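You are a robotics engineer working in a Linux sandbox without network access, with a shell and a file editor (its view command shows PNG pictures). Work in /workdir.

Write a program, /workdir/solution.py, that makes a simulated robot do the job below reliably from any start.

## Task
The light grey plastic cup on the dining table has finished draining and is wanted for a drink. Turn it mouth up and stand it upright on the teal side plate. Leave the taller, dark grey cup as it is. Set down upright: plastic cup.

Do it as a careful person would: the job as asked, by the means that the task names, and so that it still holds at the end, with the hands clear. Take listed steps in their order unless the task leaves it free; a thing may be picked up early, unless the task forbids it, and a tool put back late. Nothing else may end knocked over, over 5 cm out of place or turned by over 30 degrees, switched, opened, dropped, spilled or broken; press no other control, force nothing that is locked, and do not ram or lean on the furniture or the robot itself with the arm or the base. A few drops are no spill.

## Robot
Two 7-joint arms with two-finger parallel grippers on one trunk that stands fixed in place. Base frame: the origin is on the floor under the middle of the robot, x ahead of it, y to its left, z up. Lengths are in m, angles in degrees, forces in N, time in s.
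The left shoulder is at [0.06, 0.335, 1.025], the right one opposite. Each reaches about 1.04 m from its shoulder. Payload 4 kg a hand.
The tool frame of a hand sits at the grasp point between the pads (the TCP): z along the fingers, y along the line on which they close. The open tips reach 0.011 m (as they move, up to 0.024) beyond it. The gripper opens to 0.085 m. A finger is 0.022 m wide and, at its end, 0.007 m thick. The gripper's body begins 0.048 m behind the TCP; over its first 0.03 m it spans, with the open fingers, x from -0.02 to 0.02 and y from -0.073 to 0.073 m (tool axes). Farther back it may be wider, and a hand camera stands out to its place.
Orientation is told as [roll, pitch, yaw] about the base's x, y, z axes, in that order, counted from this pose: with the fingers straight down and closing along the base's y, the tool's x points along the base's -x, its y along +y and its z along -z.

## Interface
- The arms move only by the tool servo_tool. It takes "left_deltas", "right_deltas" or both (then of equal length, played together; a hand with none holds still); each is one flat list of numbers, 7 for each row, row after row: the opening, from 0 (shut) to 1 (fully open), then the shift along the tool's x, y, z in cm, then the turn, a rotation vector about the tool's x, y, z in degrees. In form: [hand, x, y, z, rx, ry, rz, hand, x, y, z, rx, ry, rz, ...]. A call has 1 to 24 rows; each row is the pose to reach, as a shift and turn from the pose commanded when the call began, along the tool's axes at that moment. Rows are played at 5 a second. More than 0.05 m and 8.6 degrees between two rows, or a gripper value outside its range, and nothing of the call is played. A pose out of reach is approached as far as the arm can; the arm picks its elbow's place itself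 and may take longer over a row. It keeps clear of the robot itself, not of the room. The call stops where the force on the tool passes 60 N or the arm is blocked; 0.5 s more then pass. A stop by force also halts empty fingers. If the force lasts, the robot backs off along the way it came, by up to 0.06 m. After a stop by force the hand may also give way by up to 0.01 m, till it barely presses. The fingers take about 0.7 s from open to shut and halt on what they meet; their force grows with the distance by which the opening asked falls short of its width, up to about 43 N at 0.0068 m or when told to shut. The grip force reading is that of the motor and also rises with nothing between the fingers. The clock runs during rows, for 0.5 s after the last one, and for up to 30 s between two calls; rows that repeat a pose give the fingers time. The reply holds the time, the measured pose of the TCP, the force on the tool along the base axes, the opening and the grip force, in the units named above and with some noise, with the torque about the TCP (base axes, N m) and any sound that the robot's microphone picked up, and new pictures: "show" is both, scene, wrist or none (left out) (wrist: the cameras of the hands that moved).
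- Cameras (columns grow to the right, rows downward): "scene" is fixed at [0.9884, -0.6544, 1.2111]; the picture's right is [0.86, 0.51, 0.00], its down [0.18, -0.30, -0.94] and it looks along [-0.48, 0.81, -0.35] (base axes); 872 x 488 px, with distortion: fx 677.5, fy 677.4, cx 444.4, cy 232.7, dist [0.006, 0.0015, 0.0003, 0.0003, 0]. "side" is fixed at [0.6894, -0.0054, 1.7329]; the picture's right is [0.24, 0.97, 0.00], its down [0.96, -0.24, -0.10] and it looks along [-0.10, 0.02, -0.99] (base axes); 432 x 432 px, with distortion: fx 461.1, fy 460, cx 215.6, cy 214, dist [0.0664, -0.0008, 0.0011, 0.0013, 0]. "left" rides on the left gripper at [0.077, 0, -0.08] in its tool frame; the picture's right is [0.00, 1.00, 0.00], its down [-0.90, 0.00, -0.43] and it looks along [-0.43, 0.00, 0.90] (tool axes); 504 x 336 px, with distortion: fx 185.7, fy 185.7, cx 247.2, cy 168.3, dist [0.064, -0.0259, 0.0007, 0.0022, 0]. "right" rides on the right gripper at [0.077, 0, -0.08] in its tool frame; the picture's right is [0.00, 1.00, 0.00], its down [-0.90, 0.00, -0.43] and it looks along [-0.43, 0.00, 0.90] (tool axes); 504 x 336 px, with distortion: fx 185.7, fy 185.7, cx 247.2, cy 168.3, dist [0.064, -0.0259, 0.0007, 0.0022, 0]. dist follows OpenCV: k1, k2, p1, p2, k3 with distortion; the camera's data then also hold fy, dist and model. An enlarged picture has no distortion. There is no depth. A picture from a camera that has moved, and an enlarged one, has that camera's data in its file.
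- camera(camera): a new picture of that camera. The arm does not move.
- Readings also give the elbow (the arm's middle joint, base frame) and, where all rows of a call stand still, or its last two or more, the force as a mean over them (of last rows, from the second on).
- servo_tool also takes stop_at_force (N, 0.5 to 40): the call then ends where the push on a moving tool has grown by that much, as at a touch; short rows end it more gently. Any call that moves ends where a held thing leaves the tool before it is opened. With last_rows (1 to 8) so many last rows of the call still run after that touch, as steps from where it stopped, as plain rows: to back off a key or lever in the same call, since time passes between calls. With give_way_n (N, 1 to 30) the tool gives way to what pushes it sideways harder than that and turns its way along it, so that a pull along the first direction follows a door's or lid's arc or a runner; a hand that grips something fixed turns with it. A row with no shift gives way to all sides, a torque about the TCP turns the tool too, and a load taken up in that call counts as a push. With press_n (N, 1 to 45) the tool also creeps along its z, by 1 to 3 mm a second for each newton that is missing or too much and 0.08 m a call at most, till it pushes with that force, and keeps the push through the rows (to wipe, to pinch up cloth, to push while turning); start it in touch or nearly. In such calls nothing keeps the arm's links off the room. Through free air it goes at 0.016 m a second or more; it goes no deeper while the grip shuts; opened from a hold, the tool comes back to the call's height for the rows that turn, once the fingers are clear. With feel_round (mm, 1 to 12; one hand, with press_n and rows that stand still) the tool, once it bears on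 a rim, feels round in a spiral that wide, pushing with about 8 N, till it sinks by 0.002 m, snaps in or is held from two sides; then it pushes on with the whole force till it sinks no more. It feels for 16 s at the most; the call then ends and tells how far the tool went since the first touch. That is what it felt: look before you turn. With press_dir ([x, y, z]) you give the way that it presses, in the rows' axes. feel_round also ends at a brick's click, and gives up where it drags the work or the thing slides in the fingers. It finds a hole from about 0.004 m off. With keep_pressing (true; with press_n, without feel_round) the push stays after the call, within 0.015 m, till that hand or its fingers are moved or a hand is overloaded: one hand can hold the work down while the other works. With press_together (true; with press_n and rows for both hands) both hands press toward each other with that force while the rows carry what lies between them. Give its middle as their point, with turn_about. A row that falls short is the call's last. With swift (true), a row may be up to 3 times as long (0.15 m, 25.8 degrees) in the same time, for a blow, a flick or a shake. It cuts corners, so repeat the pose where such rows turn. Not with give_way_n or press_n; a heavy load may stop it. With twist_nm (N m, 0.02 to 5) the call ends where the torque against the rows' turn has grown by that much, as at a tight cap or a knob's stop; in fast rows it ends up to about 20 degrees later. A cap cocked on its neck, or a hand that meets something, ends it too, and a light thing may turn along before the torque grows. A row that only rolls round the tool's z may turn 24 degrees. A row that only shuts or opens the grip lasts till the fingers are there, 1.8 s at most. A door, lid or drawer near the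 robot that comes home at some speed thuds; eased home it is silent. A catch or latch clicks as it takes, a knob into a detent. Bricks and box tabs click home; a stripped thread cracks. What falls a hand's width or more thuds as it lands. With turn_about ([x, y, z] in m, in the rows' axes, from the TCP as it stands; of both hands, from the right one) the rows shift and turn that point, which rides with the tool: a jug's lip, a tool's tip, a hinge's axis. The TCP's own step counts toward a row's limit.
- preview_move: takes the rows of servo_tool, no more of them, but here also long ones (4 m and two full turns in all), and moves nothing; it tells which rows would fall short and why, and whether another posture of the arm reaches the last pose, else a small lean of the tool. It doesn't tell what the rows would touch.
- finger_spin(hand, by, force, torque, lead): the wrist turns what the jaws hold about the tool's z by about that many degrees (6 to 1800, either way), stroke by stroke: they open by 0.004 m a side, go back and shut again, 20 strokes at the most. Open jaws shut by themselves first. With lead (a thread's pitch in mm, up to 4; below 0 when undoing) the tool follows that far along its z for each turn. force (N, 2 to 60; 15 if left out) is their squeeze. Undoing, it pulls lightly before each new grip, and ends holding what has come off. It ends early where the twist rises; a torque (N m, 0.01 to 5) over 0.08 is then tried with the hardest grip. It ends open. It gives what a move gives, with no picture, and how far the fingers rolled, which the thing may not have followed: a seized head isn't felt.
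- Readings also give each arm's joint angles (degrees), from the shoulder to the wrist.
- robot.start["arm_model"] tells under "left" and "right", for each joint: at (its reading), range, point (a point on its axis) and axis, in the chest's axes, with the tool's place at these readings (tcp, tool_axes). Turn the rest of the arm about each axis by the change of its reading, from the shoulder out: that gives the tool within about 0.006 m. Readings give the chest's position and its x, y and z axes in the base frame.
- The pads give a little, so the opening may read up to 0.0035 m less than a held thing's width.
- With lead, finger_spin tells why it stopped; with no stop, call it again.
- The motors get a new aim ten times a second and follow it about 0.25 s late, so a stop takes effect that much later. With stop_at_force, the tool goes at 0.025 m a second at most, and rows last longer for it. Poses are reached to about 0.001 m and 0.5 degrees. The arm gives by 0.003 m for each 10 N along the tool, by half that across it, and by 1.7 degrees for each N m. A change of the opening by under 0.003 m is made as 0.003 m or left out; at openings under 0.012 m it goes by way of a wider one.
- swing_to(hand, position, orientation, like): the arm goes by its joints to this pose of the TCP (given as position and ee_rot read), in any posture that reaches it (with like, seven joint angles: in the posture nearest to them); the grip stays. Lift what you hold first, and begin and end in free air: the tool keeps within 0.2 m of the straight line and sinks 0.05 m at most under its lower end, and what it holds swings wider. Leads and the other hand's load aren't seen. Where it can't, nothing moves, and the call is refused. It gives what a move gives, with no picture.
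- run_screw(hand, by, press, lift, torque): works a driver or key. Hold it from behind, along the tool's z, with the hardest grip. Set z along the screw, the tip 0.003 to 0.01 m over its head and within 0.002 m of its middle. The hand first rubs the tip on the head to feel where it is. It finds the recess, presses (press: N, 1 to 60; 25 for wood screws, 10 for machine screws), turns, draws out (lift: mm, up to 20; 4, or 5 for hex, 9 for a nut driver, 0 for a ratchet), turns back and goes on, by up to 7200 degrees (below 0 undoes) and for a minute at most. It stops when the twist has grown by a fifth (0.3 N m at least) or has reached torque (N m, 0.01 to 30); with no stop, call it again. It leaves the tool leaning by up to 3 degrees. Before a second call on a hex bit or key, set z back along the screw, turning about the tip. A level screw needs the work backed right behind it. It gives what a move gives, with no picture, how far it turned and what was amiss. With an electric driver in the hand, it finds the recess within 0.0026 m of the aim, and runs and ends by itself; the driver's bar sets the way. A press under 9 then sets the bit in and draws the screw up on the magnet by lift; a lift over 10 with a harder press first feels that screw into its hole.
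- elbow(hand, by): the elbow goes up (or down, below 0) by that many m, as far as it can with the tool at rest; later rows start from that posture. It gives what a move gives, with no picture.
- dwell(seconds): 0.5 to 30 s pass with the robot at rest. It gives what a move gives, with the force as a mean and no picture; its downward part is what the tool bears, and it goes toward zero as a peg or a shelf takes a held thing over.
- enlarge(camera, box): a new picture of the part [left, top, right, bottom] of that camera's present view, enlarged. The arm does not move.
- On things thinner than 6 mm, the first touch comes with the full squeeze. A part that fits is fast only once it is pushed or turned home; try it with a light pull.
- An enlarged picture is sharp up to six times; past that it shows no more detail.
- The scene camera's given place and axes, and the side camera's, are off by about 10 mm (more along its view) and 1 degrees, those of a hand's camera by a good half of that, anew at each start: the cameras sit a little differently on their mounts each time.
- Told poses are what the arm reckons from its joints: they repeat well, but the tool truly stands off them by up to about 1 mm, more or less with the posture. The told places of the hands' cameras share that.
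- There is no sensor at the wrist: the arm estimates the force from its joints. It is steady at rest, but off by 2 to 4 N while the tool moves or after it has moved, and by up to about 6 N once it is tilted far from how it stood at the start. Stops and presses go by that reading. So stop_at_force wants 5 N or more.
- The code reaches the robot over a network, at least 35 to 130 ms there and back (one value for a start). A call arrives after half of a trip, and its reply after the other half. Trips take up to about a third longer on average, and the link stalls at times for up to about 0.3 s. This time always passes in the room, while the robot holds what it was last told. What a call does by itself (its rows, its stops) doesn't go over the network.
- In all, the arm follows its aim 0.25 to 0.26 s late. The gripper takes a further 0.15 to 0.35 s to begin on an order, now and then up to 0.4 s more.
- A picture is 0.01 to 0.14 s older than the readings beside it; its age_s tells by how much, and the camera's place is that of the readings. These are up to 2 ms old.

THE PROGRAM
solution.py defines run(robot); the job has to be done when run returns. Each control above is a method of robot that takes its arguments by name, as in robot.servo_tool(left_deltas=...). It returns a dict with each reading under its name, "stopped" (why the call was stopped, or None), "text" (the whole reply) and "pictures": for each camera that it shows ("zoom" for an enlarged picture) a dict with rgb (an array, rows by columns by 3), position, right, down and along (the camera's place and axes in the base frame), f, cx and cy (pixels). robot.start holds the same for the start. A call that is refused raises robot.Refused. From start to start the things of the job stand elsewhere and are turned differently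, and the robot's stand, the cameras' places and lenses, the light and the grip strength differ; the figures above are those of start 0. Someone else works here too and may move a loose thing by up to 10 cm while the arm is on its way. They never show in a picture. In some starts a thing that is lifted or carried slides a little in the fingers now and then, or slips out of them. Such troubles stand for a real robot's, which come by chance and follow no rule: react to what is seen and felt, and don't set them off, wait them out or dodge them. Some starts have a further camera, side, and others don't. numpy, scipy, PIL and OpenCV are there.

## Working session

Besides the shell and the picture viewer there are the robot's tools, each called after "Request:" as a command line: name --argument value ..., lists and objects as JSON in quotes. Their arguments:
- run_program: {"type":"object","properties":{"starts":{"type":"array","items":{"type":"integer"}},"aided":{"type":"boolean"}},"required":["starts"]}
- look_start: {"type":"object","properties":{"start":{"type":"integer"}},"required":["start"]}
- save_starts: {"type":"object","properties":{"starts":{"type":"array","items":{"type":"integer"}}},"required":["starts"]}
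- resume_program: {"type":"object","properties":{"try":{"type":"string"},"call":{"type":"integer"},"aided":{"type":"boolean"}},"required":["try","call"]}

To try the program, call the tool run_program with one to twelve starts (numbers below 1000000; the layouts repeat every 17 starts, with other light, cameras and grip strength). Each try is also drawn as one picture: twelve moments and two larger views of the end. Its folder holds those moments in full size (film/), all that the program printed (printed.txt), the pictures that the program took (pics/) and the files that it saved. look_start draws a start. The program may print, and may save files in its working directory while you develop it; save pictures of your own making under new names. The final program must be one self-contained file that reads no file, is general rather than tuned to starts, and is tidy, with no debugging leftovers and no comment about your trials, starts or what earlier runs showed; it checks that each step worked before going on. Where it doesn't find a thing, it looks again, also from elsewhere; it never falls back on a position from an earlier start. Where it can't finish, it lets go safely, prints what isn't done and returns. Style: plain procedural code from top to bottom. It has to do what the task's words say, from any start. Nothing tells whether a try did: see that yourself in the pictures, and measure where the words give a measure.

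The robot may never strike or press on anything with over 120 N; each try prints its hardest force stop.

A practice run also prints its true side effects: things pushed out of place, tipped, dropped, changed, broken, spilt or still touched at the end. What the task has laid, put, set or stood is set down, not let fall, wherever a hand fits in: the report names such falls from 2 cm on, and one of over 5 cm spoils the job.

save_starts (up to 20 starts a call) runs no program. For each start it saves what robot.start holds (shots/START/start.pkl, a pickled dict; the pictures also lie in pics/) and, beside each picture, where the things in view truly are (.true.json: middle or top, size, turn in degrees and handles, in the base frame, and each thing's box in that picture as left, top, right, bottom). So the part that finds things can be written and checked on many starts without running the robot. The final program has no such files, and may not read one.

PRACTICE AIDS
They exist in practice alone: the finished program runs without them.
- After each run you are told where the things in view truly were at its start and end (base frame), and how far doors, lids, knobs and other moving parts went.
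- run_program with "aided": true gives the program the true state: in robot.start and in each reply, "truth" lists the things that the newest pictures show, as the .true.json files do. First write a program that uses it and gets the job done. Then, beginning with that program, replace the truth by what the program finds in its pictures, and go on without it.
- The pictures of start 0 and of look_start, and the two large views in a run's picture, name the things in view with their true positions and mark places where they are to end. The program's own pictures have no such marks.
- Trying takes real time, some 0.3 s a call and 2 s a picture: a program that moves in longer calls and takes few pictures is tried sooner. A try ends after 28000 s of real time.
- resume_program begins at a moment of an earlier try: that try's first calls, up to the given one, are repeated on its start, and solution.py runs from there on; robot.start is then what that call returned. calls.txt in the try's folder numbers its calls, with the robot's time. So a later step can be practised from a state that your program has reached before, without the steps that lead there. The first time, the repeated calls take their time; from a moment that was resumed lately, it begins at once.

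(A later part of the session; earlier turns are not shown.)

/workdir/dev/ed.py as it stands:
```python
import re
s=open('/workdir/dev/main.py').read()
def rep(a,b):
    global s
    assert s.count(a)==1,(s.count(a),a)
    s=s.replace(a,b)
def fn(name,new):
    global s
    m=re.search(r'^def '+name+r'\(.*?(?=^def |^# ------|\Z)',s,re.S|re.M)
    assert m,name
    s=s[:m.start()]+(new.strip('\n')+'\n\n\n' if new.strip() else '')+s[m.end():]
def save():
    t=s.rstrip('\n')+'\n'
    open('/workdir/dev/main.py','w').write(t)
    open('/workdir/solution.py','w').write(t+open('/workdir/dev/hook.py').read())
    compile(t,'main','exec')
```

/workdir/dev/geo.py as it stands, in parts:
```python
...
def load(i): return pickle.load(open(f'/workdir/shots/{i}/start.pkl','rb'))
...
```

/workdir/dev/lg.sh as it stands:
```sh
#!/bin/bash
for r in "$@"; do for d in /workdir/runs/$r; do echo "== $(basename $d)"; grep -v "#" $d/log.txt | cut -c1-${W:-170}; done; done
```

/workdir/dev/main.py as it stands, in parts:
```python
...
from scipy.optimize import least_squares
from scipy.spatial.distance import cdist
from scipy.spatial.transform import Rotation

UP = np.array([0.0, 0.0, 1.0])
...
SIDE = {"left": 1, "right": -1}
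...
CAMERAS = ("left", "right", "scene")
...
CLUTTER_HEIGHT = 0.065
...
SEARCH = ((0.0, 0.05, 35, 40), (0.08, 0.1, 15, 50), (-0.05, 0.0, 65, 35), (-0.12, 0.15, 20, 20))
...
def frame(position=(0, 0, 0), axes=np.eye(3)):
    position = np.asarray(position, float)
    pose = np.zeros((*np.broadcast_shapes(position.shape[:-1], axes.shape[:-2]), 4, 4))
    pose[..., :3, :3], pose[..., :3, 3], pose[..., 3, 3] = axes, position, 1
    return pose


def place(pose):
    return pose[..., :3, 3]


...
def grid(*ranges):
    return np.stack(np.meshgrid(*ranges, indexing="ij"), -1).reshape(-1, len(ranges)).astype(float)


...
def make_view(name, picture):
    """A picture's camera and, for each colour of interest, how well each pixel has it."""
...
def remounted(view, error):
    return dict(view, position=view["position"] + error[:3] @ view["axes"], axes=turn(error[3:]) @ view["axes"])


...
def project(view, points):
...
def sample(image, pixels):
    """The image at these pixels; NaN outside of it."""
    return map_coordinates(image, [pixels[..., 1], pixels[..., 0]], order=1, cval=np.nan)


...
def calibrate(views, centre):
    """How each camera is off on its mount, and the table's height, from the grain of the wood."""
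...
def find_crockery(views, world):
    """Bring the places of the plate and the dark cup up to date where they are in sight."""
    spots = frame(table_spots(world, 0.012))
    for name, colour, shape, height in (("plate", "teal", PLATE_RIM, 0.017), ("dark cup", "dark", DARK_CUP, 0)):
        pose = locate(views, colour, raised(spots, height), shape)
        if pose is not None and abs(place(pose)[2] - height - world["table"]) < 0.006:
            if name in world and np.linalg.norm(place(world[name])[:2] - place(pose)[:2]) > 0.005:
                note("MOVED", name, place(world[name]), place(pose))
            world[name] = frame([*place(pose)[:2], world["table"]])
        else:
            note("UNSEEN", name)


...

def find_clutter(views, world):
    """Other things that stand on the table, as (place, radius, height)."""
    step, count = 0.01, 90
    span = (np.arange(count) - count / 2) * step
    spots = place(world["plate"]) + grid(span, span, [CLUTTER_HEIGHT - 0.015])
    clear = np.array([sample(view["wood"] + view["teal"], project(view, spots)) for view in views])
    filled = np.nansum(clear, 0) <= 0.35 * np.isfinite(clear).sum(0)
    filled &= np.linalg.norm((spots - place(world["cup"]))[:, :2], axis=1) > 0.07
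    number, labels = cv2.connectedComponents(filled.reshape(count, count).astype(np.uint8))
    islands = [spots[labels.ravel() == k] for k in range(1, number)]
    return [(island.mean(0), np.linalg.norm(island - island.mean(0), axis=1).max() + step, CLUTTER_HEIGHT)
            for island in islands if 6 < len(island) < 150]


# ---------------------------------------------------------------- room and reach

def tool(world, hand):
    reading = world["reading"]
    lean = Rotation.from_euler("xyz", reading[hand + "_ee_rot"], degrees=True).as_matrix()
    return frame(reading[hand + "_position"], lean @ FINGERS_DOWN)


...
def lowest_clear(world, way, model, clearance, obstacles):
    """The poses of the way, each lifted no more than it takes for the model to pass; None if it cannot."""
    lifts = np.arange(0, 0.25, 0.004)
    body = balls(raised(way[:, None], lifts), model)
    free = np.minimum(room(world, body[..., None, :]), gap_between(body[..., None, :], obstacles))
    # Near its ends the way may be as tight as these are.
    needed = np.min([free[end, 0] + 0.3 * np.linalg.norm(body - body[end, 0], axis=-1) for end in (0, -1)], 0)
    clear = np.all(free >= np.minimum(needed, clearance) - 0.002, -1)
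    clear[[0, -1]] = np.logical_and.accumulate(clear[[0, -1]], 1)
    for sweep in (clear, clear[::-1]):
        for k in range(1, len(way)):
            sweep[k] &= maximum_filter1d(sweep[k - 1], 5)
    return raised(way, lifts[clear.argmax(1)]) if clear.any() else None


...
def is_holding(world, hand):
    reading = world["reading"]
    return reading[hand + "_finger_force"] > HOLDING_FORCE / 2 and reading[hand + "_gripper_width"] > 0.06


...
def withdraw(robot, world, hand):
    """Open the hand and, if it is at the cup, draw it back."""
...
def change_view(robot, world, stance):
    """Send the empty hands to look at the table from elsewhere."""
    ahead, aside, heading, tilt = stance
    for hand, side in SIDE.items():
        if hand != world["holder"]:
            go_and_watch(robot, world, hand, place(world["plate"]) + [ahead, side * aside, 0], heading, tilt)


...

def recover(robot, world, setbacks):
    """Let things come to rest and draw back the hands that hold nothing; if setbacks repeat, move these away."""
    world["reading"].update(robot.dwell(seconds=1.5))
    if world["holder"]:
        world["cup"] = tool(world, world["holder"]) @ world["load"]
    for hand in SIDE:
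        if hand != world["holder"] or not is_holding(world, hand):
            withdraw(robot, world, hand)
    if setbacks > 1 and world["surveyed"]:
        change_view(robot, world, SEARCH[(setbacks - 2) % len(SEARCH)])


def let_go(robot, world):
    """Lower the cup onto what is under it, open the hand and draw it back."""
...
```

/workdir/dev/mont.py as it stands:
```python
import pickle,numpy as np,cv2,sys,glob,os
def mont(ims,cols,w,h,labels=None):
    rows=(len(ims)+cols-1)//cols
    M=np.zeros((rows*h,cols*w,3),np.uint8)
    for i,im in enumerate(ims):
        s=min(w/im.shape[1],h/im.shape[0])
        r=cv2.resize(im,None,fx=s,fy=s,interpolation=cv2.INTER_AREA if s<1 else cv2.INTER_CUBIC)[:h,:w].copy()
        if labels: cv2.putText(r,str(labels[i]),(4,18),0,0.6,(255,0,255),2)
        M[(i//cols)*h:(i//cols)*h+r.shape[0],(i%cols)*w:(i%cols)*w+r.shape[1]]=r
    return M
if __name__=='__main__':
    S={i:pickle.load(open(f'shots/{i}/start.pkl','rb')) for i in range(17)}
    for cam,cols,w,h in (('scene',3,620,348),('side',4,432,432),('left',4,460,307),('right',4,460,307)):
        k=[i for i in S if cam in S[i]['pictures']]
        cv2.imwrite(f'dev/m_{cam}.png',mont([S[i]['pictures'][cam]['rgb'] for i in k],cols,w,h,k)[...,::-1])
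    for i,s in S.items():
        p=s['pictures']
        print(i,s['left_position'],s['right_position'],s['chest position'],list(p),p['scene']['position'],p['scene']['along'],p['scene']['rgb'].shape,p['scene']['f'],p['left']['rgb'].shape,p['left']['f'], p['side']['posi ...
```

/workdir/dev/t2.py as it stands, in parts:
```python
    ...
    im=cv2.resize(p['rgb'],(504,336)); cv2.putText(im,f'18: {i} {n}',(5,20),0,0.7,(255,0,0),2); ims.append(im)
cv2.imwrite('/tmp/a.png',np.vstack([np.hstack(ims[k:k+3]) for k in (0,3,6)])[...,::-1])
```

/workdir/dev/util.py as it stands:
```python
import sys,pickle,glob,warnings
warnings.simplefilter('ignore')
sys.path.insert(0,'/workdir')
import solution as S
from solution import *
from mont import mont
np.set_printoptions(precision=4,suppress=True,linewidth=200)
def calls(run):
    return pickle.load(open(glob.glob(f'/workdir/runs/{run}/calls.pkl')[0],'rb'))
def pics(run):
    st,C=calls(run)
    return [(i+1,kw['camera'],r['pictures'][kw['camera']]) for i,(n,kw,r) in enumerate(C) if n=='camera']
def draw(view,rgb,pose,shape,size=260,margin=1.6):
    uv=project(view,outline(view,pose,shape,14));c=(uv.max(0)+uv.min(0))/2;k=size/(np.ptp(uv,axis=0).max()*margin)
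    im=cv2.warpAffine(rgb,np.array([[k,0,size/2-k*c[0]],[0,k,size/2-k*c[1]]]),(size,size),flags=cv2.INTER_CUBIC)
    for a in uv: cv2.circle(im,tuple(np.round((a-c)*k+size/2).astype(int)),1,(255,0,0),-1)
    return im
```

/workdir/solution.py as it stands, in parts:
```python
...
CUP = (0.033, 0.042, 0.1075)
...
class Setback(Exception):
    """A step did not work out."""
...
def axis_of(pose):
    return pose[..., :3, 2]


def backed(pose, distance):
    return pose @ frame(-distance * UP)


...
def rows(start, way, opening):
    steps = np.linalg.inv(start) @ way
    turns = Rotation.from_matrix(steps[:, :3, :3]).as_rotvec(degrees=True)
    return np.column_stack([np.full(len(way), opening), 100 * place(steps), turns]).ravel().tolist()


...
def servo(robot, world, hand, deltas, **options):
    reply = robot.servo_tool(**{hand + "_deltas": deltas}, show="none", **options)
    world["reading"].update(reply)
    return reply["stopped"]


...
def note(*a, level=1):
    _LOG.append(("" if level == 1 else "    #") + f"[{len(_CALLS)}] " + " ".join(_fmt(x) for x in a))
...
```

View /workdir/runs/013_start19/film.png

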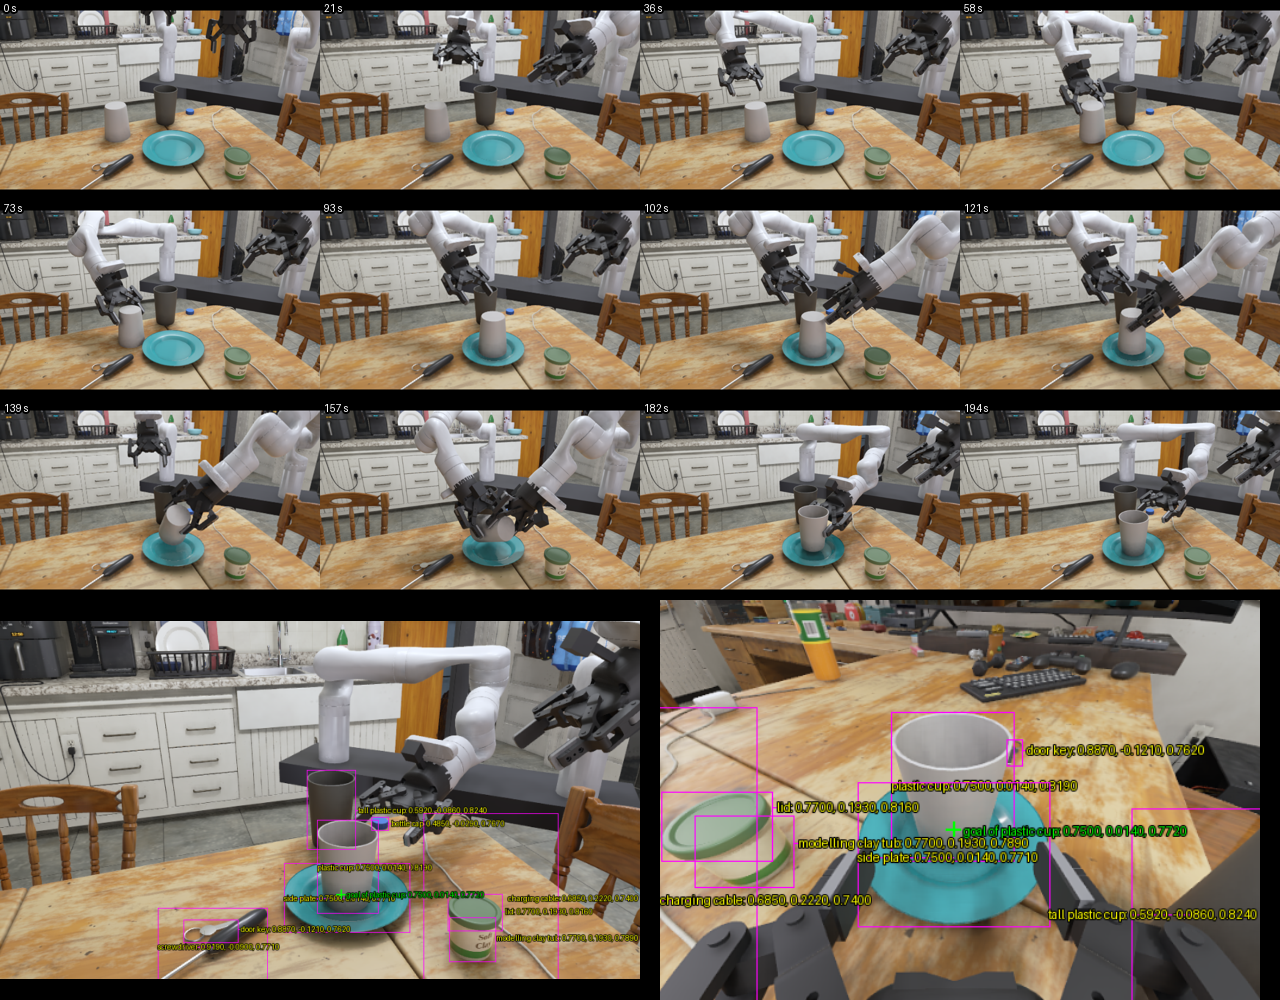

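```bash
cd /workdir/dev; cat > e3.py <<'E'
from ed import *
rep('''    needed = np.min([free[end, 0] + 0.3 * np.linalg.norm(body - body[end, 0], axis=-1) for end in (0, -1)], 0)''',
'''    needed = np.min([free[end, 0] + 0.3 * np.linalg.norm((body - body[end, 0])[..., :2], axis=-1) for end in (0, -1)], 0)''')
fn('find_clutter','''
def find_clutter(views, world):
    """Other things that stand on the table, as (place, radius, height)."""
    def bare(height):
        clear = np.array([sample(view["wood"] + view["teal"], project(view, spots + height * UP)) for view in views])
        return np.nansum(clear, 0) / (np.isfinite(clear).sum(0) + 0.5)

    def islands(mask):
        number, labels = cv2.connectedComponents(mask.reshape(count, count).astype(np.uint8))
        return [spots[labels.ravel() == k] for k in range(1, number)]

    step, count = 0.01, 90
    span = (np.arange(count) - count / 2) * step
    spots = place(world["plate"]) + grid(span, span, [0])
    edges = ConvexHull(max(islands(bare(0) > 0.7), key=len)[:, :2]).equations
    filled = (bare(CLUTTER_HEIGHT - 0.015) < 0.35) & np.all(spots[:, :2] @ edges[:, :2].T + edges[:, 2] < -0.02, 1)
    for name in ("cup", "dark cup"):
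        filled &= np.linalg.norm((spots - place(world[name]))[:, :2], axis=1) > 0.07
    return [(island.mean(0), np.linalg.norm(island - island.mean(0), axis=1).max() + step, CLUTTER_HEIGHT)
            for island in islands(filled) if 6 < len(island) < 150]
''')
rep('from scipy.spatial.distance import cdist\n','from scipy.spatial import ConvexHull\nfrom scipy.spatial.distance import cdist\n')
fn('recover','''
def recover(robot, world, setbacks):
    """Let things come to rest and draw back the hands that hold nothing; after a slip or a second setback, move them away."""
    world["reading"].update(robot.dwell(seconds=1.5))
    holder = world["holder"]
    if holder:
        world["cup"] = tool(world, holder) @ world["load"]
    for hand in SIDE:
        if hand != holder or not is_holding(world, hand):
            withdraw(robot, world, hand)
    if world["surveyed"] and (setbacks > 1 or holder != world["holder"]):
        change_view(robot, world, SEARCH[(setbacks - 1) % len(SEARCH)])
''')
save()
E
cp main.py main_v013.py; python e3.py; cat > t5.py <<'E'
from util import *
import importlib.util,sys
spec=importlib.util.spec_from_file_location('old','/workdir/dev/main_v013.py'); O=importlib.util.module_from_spec(spec); spec.loader.exec_module(O)
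ims=[]
for run in ['013_start19','013_start28','012_start17','012_start20','012_start21','012_start22','012_start23','012_start24']:
    P=[p for p in pics(run) if p[0]<=27]
    views=[make_view(n,p) for i,n,p in P]
    F=pickle.load(open(f'/workdir/runs/{run}/fits.pkl','rb'))
    pl,dk,cu=[f[4] for f in F[:3]]
    m,z=calibrate(views,place(pl)*[1,1,0]+[0,0,.76])
    views=[remounted(v,m[CAMERAS.index(v['name'])]) for v in views]
    w={'plate':frame([*place(pl)[:2],z]),'cup':cu,'dark cup':dk,'table':z}
    old=O.find_clutter(views,w); new=find_clutter(views,w)
    print(run,len(old),[( (c[0]-place(w['plate']))[:2].round(2).tolist(),round(float(c[1]),2)) for c in new])
    span=(np.arange(360)-180)*.0025
    pts=(place(w['plate'])+grid(span,span,[0]))
    im=np.nanmean([np.stack([sample(p['rgb'][...,k].astype(float),project(v,pts)) for k in range(3)],-1) for v,(i,n,p) in zip(views,P)],0)
    im=np.ascontiguousarray(np.nan_to_num(im).reshape(360,360,3).astype(np.uint8))
    for L,col in ((old,(255,0,0)),(new,(0,0,255))):
        for c in L:
            q=(c[0]-place(w['plate']))/.0025+180; cv2.circle(im,(int(q[1]),int(q[0])),int(c[1]/.0025)+(2 if col[0] else 0),col,1)
    ims.append(im)
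cv2.imwrite('/tmp/a.png',np.vstack([np.hstack(ims[:4]),np.hstack(ims[4:])])[...,::-1])
E
python t5.py
```

```text
013_start19 9 [([-0.04, 0.37], 0.05), ([0.02, 0.18], 0.04), ([0.17, 0.34], 0.09)]
013_start28 10 [([-0.04, 0.35], 0.08), ([0.02, 0.18], 0.04), ([0.16, 0.34], 0.09)]
012_start17 13 [([-0.07, 0.34], 0.03), ([0.03, 0.18], 0.04), ([0.19, 0.36], 0.07)]
012_start20 12 [([-0.23, 0.32], 0.07), ([-0.08, 0.39], 0.1), ([0.03, 0.18], 0.04), ([0.19, 0.36], 0.1), ([0.39, 0.34], 0.04)]
012_start21 7 [([-0.06, 0.35], 0.04), ([0.02, 0.18], 0.04), ([0.18, 0.36], 0.12), ([0.38, 0.33], 0.05)]
012_start22 11 [([-0.06, 0.35], 0.07), ([0.03, 0.18], 0.04), ([0.17, 0.35], 0.1), ([0.35, -0.23], 0.12)]
012_start23 10 [([0.03, 0.18], 0.04), ([0.18, 0.36], 0.09)]
012_start24 9 [([-0.05, 0.34], 0.05), ([0.02, 0.18], 0.04), ([0.14, 0.33], 0.09)]
```

View /tmp/a.png

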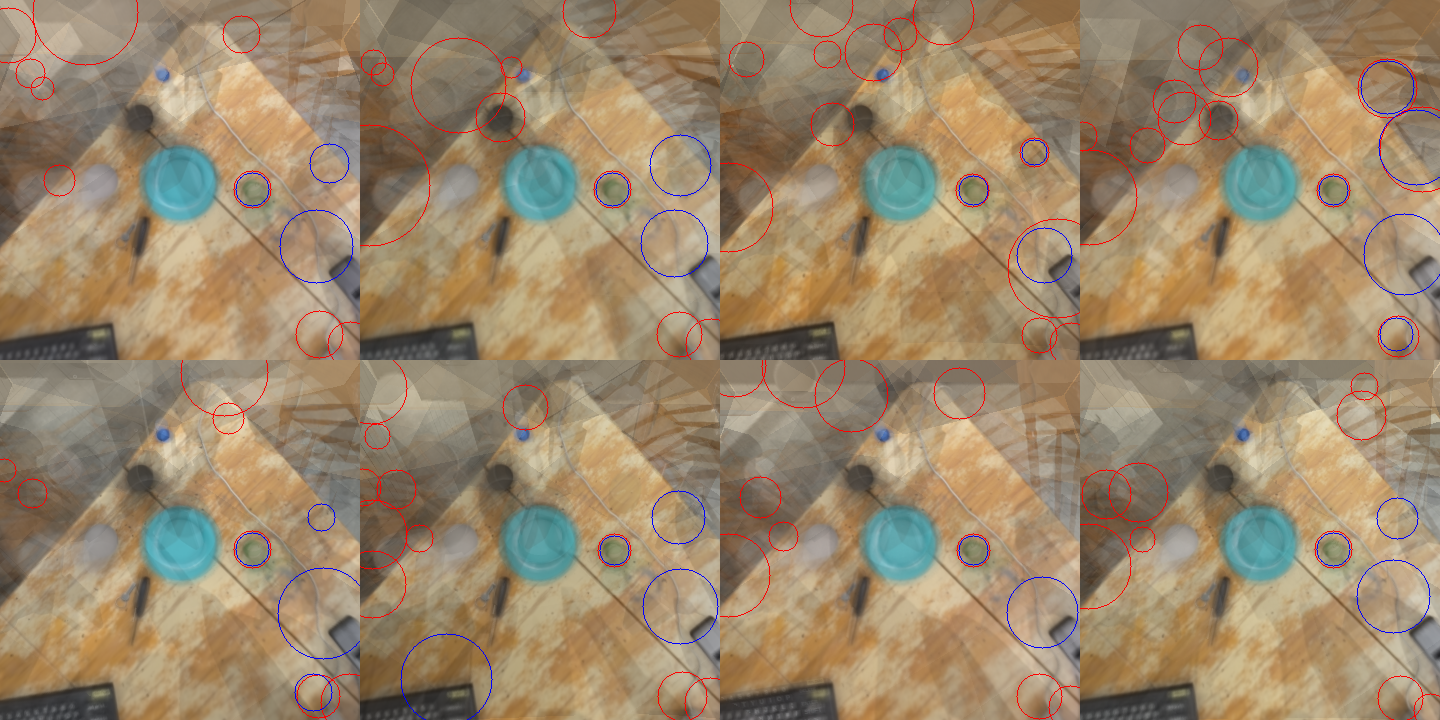

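```bash
cd /workdir/dev; cat > drop.py <<'E'


# ---- development: forced drops
_follow = follow
_DROP = {}
def follow(robot, world, hand, way):
    if not _DROP:
        rng = np.random.default_rng(int(abs(sum(robot.start["left_joint angles"]) * 10 + sum(robot.start["right_joint angles"]) * 1000)))
        _DROP.update(n=0, at=int(rng.integers(1, 3)), s=rng.uniform(0.05, 1.0))
    if world["holder"] == hand and len(way) > 15:
        _DROP["n"] += 1
        if _DROP["n"] == _DROP["at"]:
            k = max(int(_DROP["s"] * len(way)) - 6, 1)
            _follow(robot, world, hand, way[:k])
            d = np.array(rows(tool(world, hand), way[k:k + 6], world["opening"][hand])).reshape(-1, 7)
            d[1:, 0] = 1
            servo(robot, world, hand, d.ravel().tolist())
            c = way[min(k + 3, len(way) - 1)] @ world["load"]
            note("FORCED DROP", hand, k, len(way), place(backed(c, -CUP[2] / 2)) - place(world["plate"]), axis_of(c))
            raise Setback("forced drop")
    _follow(robot, world, hand, way)
E
cat drop.py >> ../solution.py; cd ..; python -c "import solution"
```

```text
(no output)
```

Request:
run_program --starts '[29,30,31,32,33,34,35,36,37,38]'

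```text
start 29: the program ran to its end; ended at 191 s after 176 calls; force stops 0; side effects: none; picture: runs/014_start29/film.png
truly, at the start (base frame, m): 
truly, at the end (base frame, m): plastic cup middle [0.784, 0.119, 0.819], turned 129.0 degrees; side plate middle [0.785, 0.12, 0.771], turned 135.0 degrees; lid middle [0.805, 0.299, 0.816], turned 135.0 degrees; tall plastic cup middle [0.628, 0.02, 0.824], turned 135.0 degrees; modelling clay tub middle [0.805, 0.299, 0.789], turned 135.0 degrees; charging cable middle [0.72, 0.328, 0.74]; bottle cap middle [0.521, 0.077, 0.767], turned 135.0 degrees; door key middle [0.922, -0.015, 0.762], turned 145.0 degrees; screwdriver middle [0.954, 0.016, 0.771], turned -97.0 degrees
truly, parts that move: keyboard zero key slides from 0 (shut) to 2 (open) mm: -0 at the start, -0 to -0 on the way, -0 at the end; keyboard delete key slides from 0 (shut) to 2 (open) mm: -0 at the start, -0 to -0 on the way, -0 at the end; keyboard nine key slides from 0 (shut) to 2 (open) mm: -0 at the start, -0 to -0 on the way, -0 at the end; keyboard eight key slides from 0 (shut) to 2 (open) mm: -0 at the start, -0 to -0 on the way, -0 at the end; keyboard seven key slides from 0 (shut) to 2 (open) mm: -0 at the start, -0 to -0 on the way, -0 at the end; keyboard p key slides from 0 (shut) to 2 (open) mm: -0 at the start, -0 to -0 on the way, -0 at the end; keyboard six key slides from 0 (shut) to 2 (open) mm: -0 at the start, -0 to -0 on the way, -0 at the end; keyboard o key slides from 0 (shut) to 2 (open) mm: -0 at the start, -0 to -0 on the way, -0 at the end
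Setback: the cup has moved.
Setback: the right hand did not arrive (stopped in row 2 (right hand): the held thing left the tool; the commanded pose is now the measured one).
Setback: forced drop.
Done: the cup stands mouth up on the plate.

start 30: the program ran to its end; ended at 192 s after 214 calls; force stops 0; side effects: none; picture: runs/014_start30/film.png
truly, at the start (base frame, m): 
truly, at the end (base frame, m): plastic cup middle [0.749, 0.085, 0.819], turned 178.0 degrees; side plate middle [0.75, 0.085, 0.771], turned 135.0 degrees; tall plastic cup middle [0.592, -0.015, 0.824], turned 135.0 degrees; lid middle [0.77, 0.264, 0.816], turned 135.0 degrees; modelling clay tub middle [0.77, 0.264, 0.789], turned 135.0 degrees; charging cable middle [0.685, 0.293, 0.74]; bottle cap middle [0.485, 0.042, 0.767], turned 135.0 degrees; screwdriver middle [0.919, -0.019, 0.771], turned -97.0 degrees; door key middle [0.887, -0.05, 0.762], turned 145.0 degrees
truly, parts that move: keyboard zero key slides from 0 (shut) to 2 (open) mm: -0 at the start, -0 to -0 on the way, -0 at the end; keyboard nine key slides from 0 (shut) to 2 (open) mm: -0 at the start, -0 to -0 on the way, -0 at the end; keyboard delete key slides from 0 (shut) to 2 (open) mm: -0 at the start, -0 to -0 on the way, -0 at the end; keyboard eight key slides from 0 (shut) to 2 (open) mm: -0 at the start, -0 to -0 on the way, -0 at the end; keyboard seven key slides from 0 (shut) to 2 (open) mm: -0 at the start, -0 to -0 on the way, -0 at the end; keyboard p key slides from 0 (shut) to 2 (open) mm: -0 at the start, -0 to -0 on the way, -0 at the end; keyboard o key slides from 0 (shut) to 2 (open) mm: -0 at the start, -0 to -0 on the way, -0 at the end; keyboard enter key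 slides from 0 (shut) to 2 (open) mm: -0 at the start, -0 to -0 on the way, -0 at the end
Setback: the cup has moved.
Setback: forced drop.
Setback: the hands cannot meet.
Done: the cup stands mouth up on the plate.

start 31: the program ran to its end; ended at 155 s after 141 calls; force stops 0; side effects: none; picture: runs/014_start31/film.png
truly, at the start (base frame, m): 
truly, at the end (base frame, m): plastic cup middle [0.748, 0.082, 0.819], turned 167.0 degrees; side plate middle [0.75, 0.085, 0.771], turned 135.0 degrees; lid middle [0.77, 0.264, 0.816], turned 135.0 degrees; tall plastic cup middle [0.592, -0.015, 0.824], turned 135.0 degrees; modelling clay tub middle [0.77, 0.264, 0.789], turned 135.0 degrees; charging cable middle [0.685, 0.293, 0.74]; bottle cap middle [0.485, 0.042, 0.767], turned 135.0 degrees; door key middle [0.887, -0.05, 0.762], turned 145.0 degrees; screwdriver middle [0.919, -0.019, 0.771], turned -97.0 degrees
truly, parts that move: keyboard delete key slides from 0 (shut) to 2 (open) mm: -0 at the start, -0 to -0 on the way, -0 at the end; keyboard zero key slides from 0 (shut) to 2 (open) mm: -0 at the start, -0 to -0 on the way, -0 at the end; keyboard nine key slides from 0 (shut) to 2 (open) mm: -0 at the start, -0 to -0 on the way, -0 at the end; keyboard p key slides from 0 (shut) to 2 (open) mm: -0 at the start, -0 to -0 on the way, -0 at the end; keyboard enter key slides from 0 (shut) to 2 (open) mm: -0 at the start, -0 to -0 on the way, -0 at the end; keyboard colon key slides from 0 (shut) to 2 (open) mm: -0 at the start, -0 to -0 on the way, -0 at the end; keyboard shift key slides from 0 (shut) to 2 (open) mm: -0 at the start, -0 to -0 on the way, -0 at the end
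Setback: the right hand did not arrive (stopped in row 7 (right hand): the held thing left the tool; the commanded pose is now the measured one).
Done: the cup stands mouth up on the plate.

start 32: the program ran to its end; ended at 178 s after 173 calls; force stops 0; side effects: none; picture: runs/014_start32/film.png
truly, at the start (base frame, m): 
truly, at the end (base frame, m): plastic cup middle [0.751, 0.084, 0.819], turned 150.0 degrees; side plate middle [0.75, 0.085, 0.771], turned 135.0 degrees; lid middle [0.77, 0.264, 0.816], turned 135.0 degrees; tall plastic cup middle [0.592, -0.015, 0.824], turned 135.0 degrees; modelling clay tub middle [0.77, 0.264, 0.789], turned 135.0 degrees; charging cable middle [0.685, 0.293, 0.74]; bottle cap middle [0.485, 0.042, 0.767], turned 135.0 degrees; door key middle [0.887, -0.05, 0.762], turned 145.0 degrees; screwdriver middle [0.919, -0.019, 0.771], turned -97.0 degrees
truly, parts that move: keyboard delete key slides from 0 (shut) to 2 (open) mm: -0 at the start, -0 to -0 on the way, -0 at the end; keyboard zero key slides from 0 (shut) to 2 (open) mm: -0 at the start, -0 to -0 on the way, -0 at the end; keyboard enter key slides from 0 (shut) to 2 (open) mm: -0 at the start, -0 to -0 on the way, -0 at the end; keyboard shift key slides from 0 (shut) to 2 (open) mm: -0 at the start, -0 to -0 on the way, -0 at the end; keyboard nine key slides from 0 (shut) to 2 (open) mm: -0 at the start, -0 to -0 on the way, -0 at the end; keyboard eight key slides from 0 (shut) to 2 (open) mm: -0 at the start, -0 to -0 on the way, -0 at the end
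Setback: forced drop.
Setback: the right hand did not arrive (stopped in row 5 (right hand): the held thing left the tool; the commanded pose is now the measured one).
Done: the cup stands mouth up on the plate.

start 33: the program ran to its end; ended at 155 s after 153 calls; force stops 0; side effects: none; picture: runs/014_start33/film.png
truly, at the start (base frame, m): 
truly, at the end (base frame, m): plastic cup middle [0.749, 0.085, 0.819], turned -145.0 degrees; side plate middle [0.75, 0.085, 0.771], turned 135.0 degrees; lid middle [0.77, 0.264, 0.816], turned 135.0 degrees; tall plastic cup middle [0.592, -0.015, 0.824], turned 135.0 degrees; modelling clay tub middle [0.77, 0.264, 0.789], turned 135.0 degrees; charging cable middle [0.685, 0.293, 0.74]; bottle cap middle [0.485, 0.042, 0.767], turned 135.0 degrees; door key middle [0.887, -0.05, 0.762], turned 145.0 degrees; screwdriver middle [0.919, -0.019, 0.771], turned -97.0 degrees
truly, parts that move: keyboard zero key slides from 0 (shut) to 2 (open) mm: -0 at the start, -0 to -0 on the way, -0 at the end; keyboard nine key slides from 0 (shut) to 2 (open) mm: -0 at the start, -0 to -0 on the way, -0 at the end; keyboard delete key slides from 0 (shut) to 2 (open) mm: -0 at the start, -0 to -0 on the way, -0 at the end; keyboard eight key slides from 0 (shut) to 2 (open) mm: -0 at the start, -0 to -0 on the way, -0 at the end; keyboard seven key slides from 0 (shut) to 2 (open) mm: -0 at the start, -0 to -0 on the way, -0 at the end; keyboard p key slides from 0 (shut) to 2 (open) mm: -0 at the start, -0 to -0 on the way, -0 at the end; keyboard o key slides from 0 (shut) to 2 (open) mm: -0 at the start, -0 to -0 on the way, -0 at the end; keyboard i key slides from 0 (shut) to 2 (open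) mm: -0 at the start, -0 to -0 on the way, -0 at the end
Setback: the cup has moved.
Setback: forced drop.
Done: the cup stands mouth up on the plate.

start 34: the program ran to its end; ended at 129 s after 115 calls; force stops 0; side effects: none; picture: runs/014_start34/film.png
truly, at the start (base frame, m): 
truly, at the end (base frame, m): plastic cup middle [0.785, 0.048, 0.819], turned 164.0 degrees; side plate middle [0.785, 0.049, 0.771], turned 135.0 degrees; tall plastic cup middle [0.628, -0.051, 0.824], turned 135.0 degrees; lid middle [0.805, 0.228, 0.816], turned 135.0 degrees; modelling clay tub middle [0.805, 0.228, 0.789], turned 135.0 degrees; charging cable middle [0.72, 0.258, 0.74]; bottle cap middle [0.521, 0.006, 0.767], turned 135.0 degrees; door key middle [0.922, -0.085, 0.762], turned 145.0 degrees; screwdriver middle [0.954, -0.054, 0.771], turned -97.0 degrees
truly, parts that move: keyboard delete key slides from 0 (shut) to 2 (open) mm: -0 at the start, -0 to -0 on the way, -0 at the end; keyboard zero key slides from 0 (shut) to 2 (open) mm: -0 at the start, -0 to -0 on the way, -0 at the end; keyboard p key slides from 0 (shut) to 2 (open) mm: -0 at the start, -0 to -0 on the way, -0 at the end; keyboard enter key slides from 0 (shut) to 2 (open) mm: -0 at the start, -0 to -0 on the way, -0 at the end; keyboard shift key slides from 0 (shut) to 2 (open) mm: -0 at the start, -0 to -0 on the way, -0 at the end
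Setback: the right hand did not arrive (stopped in row 13 (right hand): the held thing left the tool; the commanded pose is now the measured one).
Done: the cup stands mouth up on the plate.

start 35: the program ran to its end; ended at 184 s after 171 calls; force stops 0; side effects: none; picture: runs/014_start35/film.png
truly, at the start (base frame, m): 
truly, at the end (base frame, m): plastic cup middle [0.713, 0.122, 0.819], turned -100.0 degrees; side plate middle [0.714, 0.12, 0.771], turned 135.0 degrees; tall plastic cup middle [0.557, 0.02, 0.824], turned 135.0 degrees; lid middle [0.735, 0.299, 0.816], turned 135.0 degrees; modelling clay tub middle [0.735, 0.299, 0.789], turned 135.0 degrees; charging cable middle [0.65, 0.328, 0.74]; bottle cap middle [0.45, 0.077, 0.767], turned 135.0 degrees; screwdriver middle [0.883, 0.016, 0.771], turned -97.0 degrees; door key middle [0.852, -0.015, 0.762], turned 145.0 degrees
truly, parts that move: keyboard delete key slides from 0 (shut) to 2 (open) mm: -0 at the start, -0 to -0 on the way, -0 at the end; keyboard zero key slides from 0 (shut) to 2 (open) mm: -0 at the start, -0 to -0 on the way, -0 at the end; keyboard nine key slides from 0 (shut) to 2 (open) mm: -0 at the start, -0 to -0 on the way, -0 at the end; keyboard eight key slides from 0 (shut) to 2 (open) mm: -0 at the start, -0 to -0 on the way, -0 at the end; keyboard p key slides from 0 (shut) to 2 (open) mm: -0 at the start, -0 to -0 on the way, -0 at the end; keyboard o key slides from 0 (shut) to 2 (open) mm: -0 at the start, -0 to -0 on the way, -0 at the end; keyboard seven key slides from 0 (shut) to 2 (open) mm: -0 at the start, -0 to -0 on the way, -0 at the end; keyboard enter key slides from 0 (shut) to 2 (open) mm: -0 at the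 start, -0 to -0 on the way, -0 at the end
Setback: forced drop.
Setback: the left hand did not arrive (stopped in row 8 (left hand): the held thing left the tool; the commanded pose is now the measured one).
Done: the cup stands mouth up on the plate.

start 36: the program ran to its end; ended at 240 s after 210 calls; force stops 0; side effects: none; picture: runs/014_start36/film.png
truly, at the start (base frame, m): 
truly, at the end (base frame, m): plastic cup middle [0.75, 0.014, 0.819], turned 140.0 degrees; side plate middle [0.75, 0.014, 0.771], turned 135.0 degrees; tall plastic cup middle [0.592, -0.086, 0.824], turned 135.0 degrees; lid middle [0.77, 0.193, 0.816], turned 135.0 degrees; modelling clay tub middle [0.77, 0.193, 0.789], turned 135.0 degrees; charging cable middle [0.685, 0.222, 0.74]; bottle cap middle [0.485, -0.029, 0.767], turned 135.0 degrees; screwdriver middle [0.919, -0.09, 0.771], turned -97.0 degrees; door key middle [0.887, -0.121, 0.762], turned 145.0 degrees
truly, parts that move: keyboard delete key slides from 0 (shut) to 2 (open) mm: -0 at the start, -0 to -0 on the way, -0 at the end; keyboard enter key slides from 0 (shut) to 2 (open) mm: -0 at the start, -0 to -0 on the way, -0 at the end; keyboard shift key slides from 0 (shut) to 2 (open) mm: -0 at the start, -0 to -0 on the way, -0 at the end
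Setback: forced drop.
Setback: the right hand did not arrive (stopped in row 12 (right hand): the held thing left the tool; the commanded pose is now the measured one).
Setback: the right hand did not arrive (stopped in row 7 (right hand): the held thing left the tool; the commanded pose is now the measured one).
Done: the cup stands mouth up on the plate.

start 37: the program ran to its end; ended at 154 s after 149 calls; force stops 0; side effects: none; picture: runs/014_start37/film.png
truly, at the start (base frame, m): 
truly, at the end (base frame, m): plastic cup middle [0.783, 0.123, 0.819], turned 179.0 degrees; side plate middle [0.784, 0.123, 0.771], turned 134.0 degrees; tall plastic cup middle [0.628, 0.02, 0.824], turned 135.0 degrees; lid middle [0.805, 0.299, 0.816], turned 135.0 degrees; modelling clay tub middle [0.805, 0.299, 0.789], turned 135.0 degrees; charging cable middle [0.72, 0.328, 0.74]; bottle cap middle [0.521, 0.077, 0.767], turned 135.0 degrees; door key middle [0.922, -0.015, 0.762], turned 145.0 degrees; screwdriver middle [0.954, 0.016, 0.771], turned -97.0 degrees
truly, parts that move: keyboard zero key slides from 0 (shut) to 2 (open) mm: -0 at the start, -0 to -0 on the way, -0 at the end; keyboard delete key slides from 0 (shut) to 2 (open) mm: -0 at the start, -0 to -0 on the way, -0 at the end; keyboard nine key slides from 0 (shut) to 2 (open) mm: -0 at the start, -0 to -0 on the way, -0 at the end; keyboard eight key slides from 0 (shut) to 2 (open) mm: -0 at the start, -0 to -0 on the way, -0 at the end; keyboard p key slides from 0 (shut) to 2 (open) mm: -0 at the start, -0 to -0 on the way, -0 at the end; keyboard seven key slides from 0 (shut) to 2 (open) mm: -0 at the start, -0 to -0 on the way, -0 at the end; keyboard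 o key slides from 0 (shut) to 2 (open) mm: -0 at the start, -0 to -0 on the way, -0 at the end; keyboard enter key slides from 0 (shut) to 2 (open) mm: -0 at the start, -0 to -0 on the way, -0 at the end
Setback: the cup has moved.
Setback: forced drop.
Done: the cup stands mouth up on the plate.

start 38: the program ran to its end; ended at 214 s after 270 calls; force stops 0; side effects: none; picture: runs/014_start38/film.png
truly, at the start (base frame, m): 
truly, at the end (base frame, m): plastic cup middle [0.776, 0.063, 0.809], turned -75.0 degrees; side plate middle [0.75, 0.085, 0.771], turned 135.0 degrees; tall plastic cup middle [0.592, -0.015, 0.824], turned 135.0 degrees; screwdriver middle [0.919, -0.019, 0.771], turned -97.0 degrees; lid middle [0.77, 0.264, 0.816], turned 135.0 degrees; bottle cap middle [0.485, 0.042, 0.767], turned 135.0 degrees; modelling clay tub middle [0.77, 0.264, 0.789], turned 135.0 degrees; door key middle [0.887, -0.05, 0.762], turned 145.0 degrees; charging cable middle [0.685, 0.293, 0.74]
truly, parts that move: keyboard zero key slides from 0 (shut) to 2 (open) mm: -0 at the start, -0 to -0 on the way, -0 at the end; keyboard nine key slides from 0 (shut) to 2 (open) mm: -0 at the start, -0 to -0 on the way, -0 at the end; keyboard delete key slides from 0 (shut) to 2 (open) mm: -0 at the start, -0 to -0 on the way, -0 at the end; keyboard eight key slides from 0 (shut) to 2 (open) mm: -0 at the start, -0 to -0 on the way, -0 at the end; keyboard seven key slides from 0 (shut) to 2 (open) mm: -0 at the start, -0 to -0 on the way, -0 at the end; keyboard p key slides from 0 (shut) to 2 (open) mm: -0 at the start, -0 to -0 on the way, -0 at the end; keyboard o key slides from 0 (shut) to 2 (open) mm: -0 at the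 start, -0 to -0 on the way, -0 at the end; keyboard enter key slides from 0 (shut) to 2 (open) mm: -0 at the start, -0 to -0 on the way, -0 at the end
Setback: the cup has moved.
Setback: forced drop.
Setback: the hands cannot meet.
Setback: the hands cannot meet.
Setback: the hands cannot meet.
Setback: the hands cannot meet.
Setback: the hands cannot meet.
Setback: the hands cannot meet.
Setback: the hands cannot meet.
Not done: the cup does not stand mouth up on the plate.
```

```bash
cd /workdir/dev; cat > t6.py <<'E'
from util import *
import os
for d in sorted(glob.glob('/workdir/runs/01[234]_*')):
    run=os.path.basename(d); st,C=calls(run)
    F=pickle.load(open(d+'/fits.pkl','rb')); pl=place(F[0][4])*[1,1,0]+[0,0,.76]
    for i,(n,kw,r) in enumerate(C):
        if r.get('stopped') and 'left the tool' in r['stopped']:
            h='left' if 'left_deltas' in kw else 'right'
            j=max(k for k in range(i) if C[k][0]=='servo_tool' and h+'_deltas' in C[k][1] and not np.any(np.reshape(C[k][1][h+'_deltas'],(-1,7))[:,1:]))
            g=C[j][2]; prev=[c[2] for c in C[:i] if 'clock' in c[2]][-1]
            nxt=[f[4] for f in F if f[0]>i and f[1]=='light'][0]
            print(run,h,r['stopped'][11:17],'t',round(r['clock']-g['clock'],1),'F',g[h+'_finger_force'],'w',g[h+'_gripper_width'],'from',(1000*(np.array(g[h+'_position'])-pl)).round(),'at',(1000*(np.array(r[h+'_position'])-pl)).round(),'f',r[h+'_ft_force'],'cup',None if nxt is None else ((1000*(place(backed(nxt,-.054))-pl)).round(),axis_of(nxt)[2].round(2)))
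E
python t6.py | sed 's/array//g; s/np.float64//g; s/  */ /g'; cd ..; W=135 dev/lg.sh 014_start38 | grep -v -E "spot|calib|MOVED plate|state|UNSEEN dark" | tail -28; grep -h FORCED runs/014_*/log.txt
```

```text
012_start18 right row 11 t 6.6 F 17.6 w 0.0728 from [ -0. -200. 85.] at [ 34. -85. 154.] f [-2.0, -0.6, 2.5] cup (([ 30., -174., 35.]), (0.07))
012_start19 right row 6 t 5.4 F 18.3 w 0.0718 from [ -0. -199. 86.] at [-21. -92. 157.] f [1.4, 2.3, 1.1] cup (([-302., -77., 31.]), (0.09))
013_start19 right row 7 t 6.2 F 18.0 w 0.0699 from [ -0. -199. 87.] at [ -1. -140. 114.] f [0.4, 1.5, 0.8] cup (([ 6., -140., 54.]), (-1.0))
013_start19 right row 15 t 8.2 F 24.1 w 0.071 from [ 6. -142. 87.] at [ -2. -2. 108.] f [0.3, -0.1, -0.3] cup (([-2., -3., 59.]), (-1.0))
013_start28 right row 7 t 6.2 F 24.0 w 0.0715 from [ -1. -199. 87.] at [ -1. -133. 124.] f [1.7, -1.9, -0.9] cup (([ -4., -142., 55.]), (-1.0))
014_start29 right row 2 t 1.3 F 16.6 w 0.0728 from [ 61. -234. 86.] at [ 61. -235. 98.] f [-1.8, -1.8, -1.8] cup (([ 63., -236., 54.]), (-1.0))
014_start31 right row 5 t 2.3 F 0.1 w 0.0733 from [ -0. -198. 86.] at [ -1. -198. 87.] f [-0.8, -0.5, 0.6] cup (([ -0., -197., 66.]), (-1.0))
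014_start31 right row 7 t 5.8 F 19.8 w 0.0713 from [ -1. -199. 87.] at [ -0. -139. 116.] f [-0.7, 0.6, 1.6] cup (([ -3., -147., 54.]), (-1.0))
014_start32 right row 5 t 4.9 F 14.3 w 0.0707 from [ -4. -152. 86.] at [ -2. -129. 121.] f [0.7, -1.9, -0.8] cup (([ -4., -132., 54.]), (-1.0))
014_start34 right row 13 t 7.3 F 17.4 w 0.0699 from [ 1. -198. 87.] at [ 0. -59. 123.] f [-2.0, -0.7, 1.1] cup (([ -2., -67., 75.]), (-1.0))
014_start35 left row 8 t 10.7 F 19.8 w 0.0724 from [-7. -1. 91.] at [ 2. 20. 101.] f [0.7, -1.9, 0.4] cup (([-23., 24., 49.]), (-0.08))
014_start36 right row 5 t 2.3 F 0.0 w 0.0733 from [ 0. -199. 87.] at [ 0. -199. 87.] f [0.9, -2.2, 0.2] cup (([ -0., -197., 66.]), (-1.0))
014_start36 right row 12 t 15.7 F 16.9 w 0.0772 from [-2. -7. 80.] at [ -3. -4. 117.] f [2.7, -1.8, -0.2] cup (([ 9., -5., 47.]), (0.15))
014_start36 right row 7 t 7.9 F 34.2 w 0.0748 from [ 7. -8. 53.] at [-2. -2. 71.] f [0.8, 0.2, -3.0] cup (([14., -2., 47.]), (0.17))
[108] cup 124.1 [0.73,0.04,0.798] [0.882,0.428,0.198]
[109] pick left (0.02 72 0.005 0) [0.745,0.049,0.806] [0.565,-0.061,-0.823]
[113] cup 129.2 [0.731,0.039,0.799] [0.877,0.439,0.192]
[117] cup 132.1 [0.73,0.04,0.799] [0.885,0.425,0.189]
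[121] UNSEEN plate
[121] cup 135.7 [0.73,0.04,0.799] [0.885,0.423,0.194]
[122] grip left 0.073 0.0733 0 (-0.1 -1.7 0.1)
[123] grip left 0.0699 0.0703 0 (-0.4 -1.7 0.1)
[124] grip left 0.0668 0.0703 18.3 (-0.4 -1.9 0)
[128] load left 144.1 0.0703 18.3 [23.2,1.,14.1] 72.76 
[143] SETBACK 144.1 the hands cannot meet
[147] load left 151.2 0.0703 18.3 [23.2,1.1,13.9] 72.76 
[162] SETBACK 151.2 the hands cannot meet
[168] load left 161.2 0.0703 17.8 [23.7,0.5,12.9] 71.64 
[183] SETBACK 161.2 the hands cannot meet
[189] UNSEEN plate
[189] load left 172.6 0.0703 18.2 [23.2,0.8,12.7] 71.57 
[204] SETBACK 172.6 the hands cannot meet
[210] MOVED dark cup [0.592,-0.009,0.759] [0.596,-0.016,0.759]
[210] load left 182.4 0.0703 18.4 [22.9,0.4,12.4] 71.91 
[225] SETBACK 182.4 the hands cannot meet
[231] MOVED dark cup [0.596,-0.016,0.759] [0.593,-0.01,0.758]
[231] load left 191.6 0.0703 18.3 [23.4,0.9,13.6] 71.7 
[246] SETBACK 191.6 the hands cannot meet
[252] load left 201.9 0.0703 18.7 [23.3,0.5,12.8] 71.51 
[267] SETBACK 201.9 the hands cannot meet
[268] STOPPED 209.8 stopped in row 10 (left hand): the force on the tool changed by as much as was asked; the commanded pose now lies o
[268] touch True [0.3,0.3,-11.9] (1.4 -1.6 -0.8)
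[91] FORCED DROP right 4 42 [0.043,-0.158,0.067] [0.014,-0.017,-1.]
[99] FORCED DROP left 23 48 [-0.001,-0.001,0.083] [0.733,0.612,0.295]
[56] FORCED DROP right 3 32 [-0.,-0.128,0.089] [-0.01,-0.001,-1.]
[98] FORCED DROP left 19 49 [-0.001,-0.001,0.08] [0.691,0.723,0.016]
[56] FORCED DROP right 22 44 [-0.006,-0.003,0.08] [-0.328,0.15,-0.933]
[57] FORCED DROP right 15 43 [-0.001,-0.001,0.074] [-0.064,0.017,-0.998]
[65] FORCED DROP right 8 42 [0.017,-0.106,0.09] [-0.013,0.017,-1.]
[98] FORCED DROP left 27 48 [-0.,-0.001,0.084] [0.737,0.468,0.488]
```

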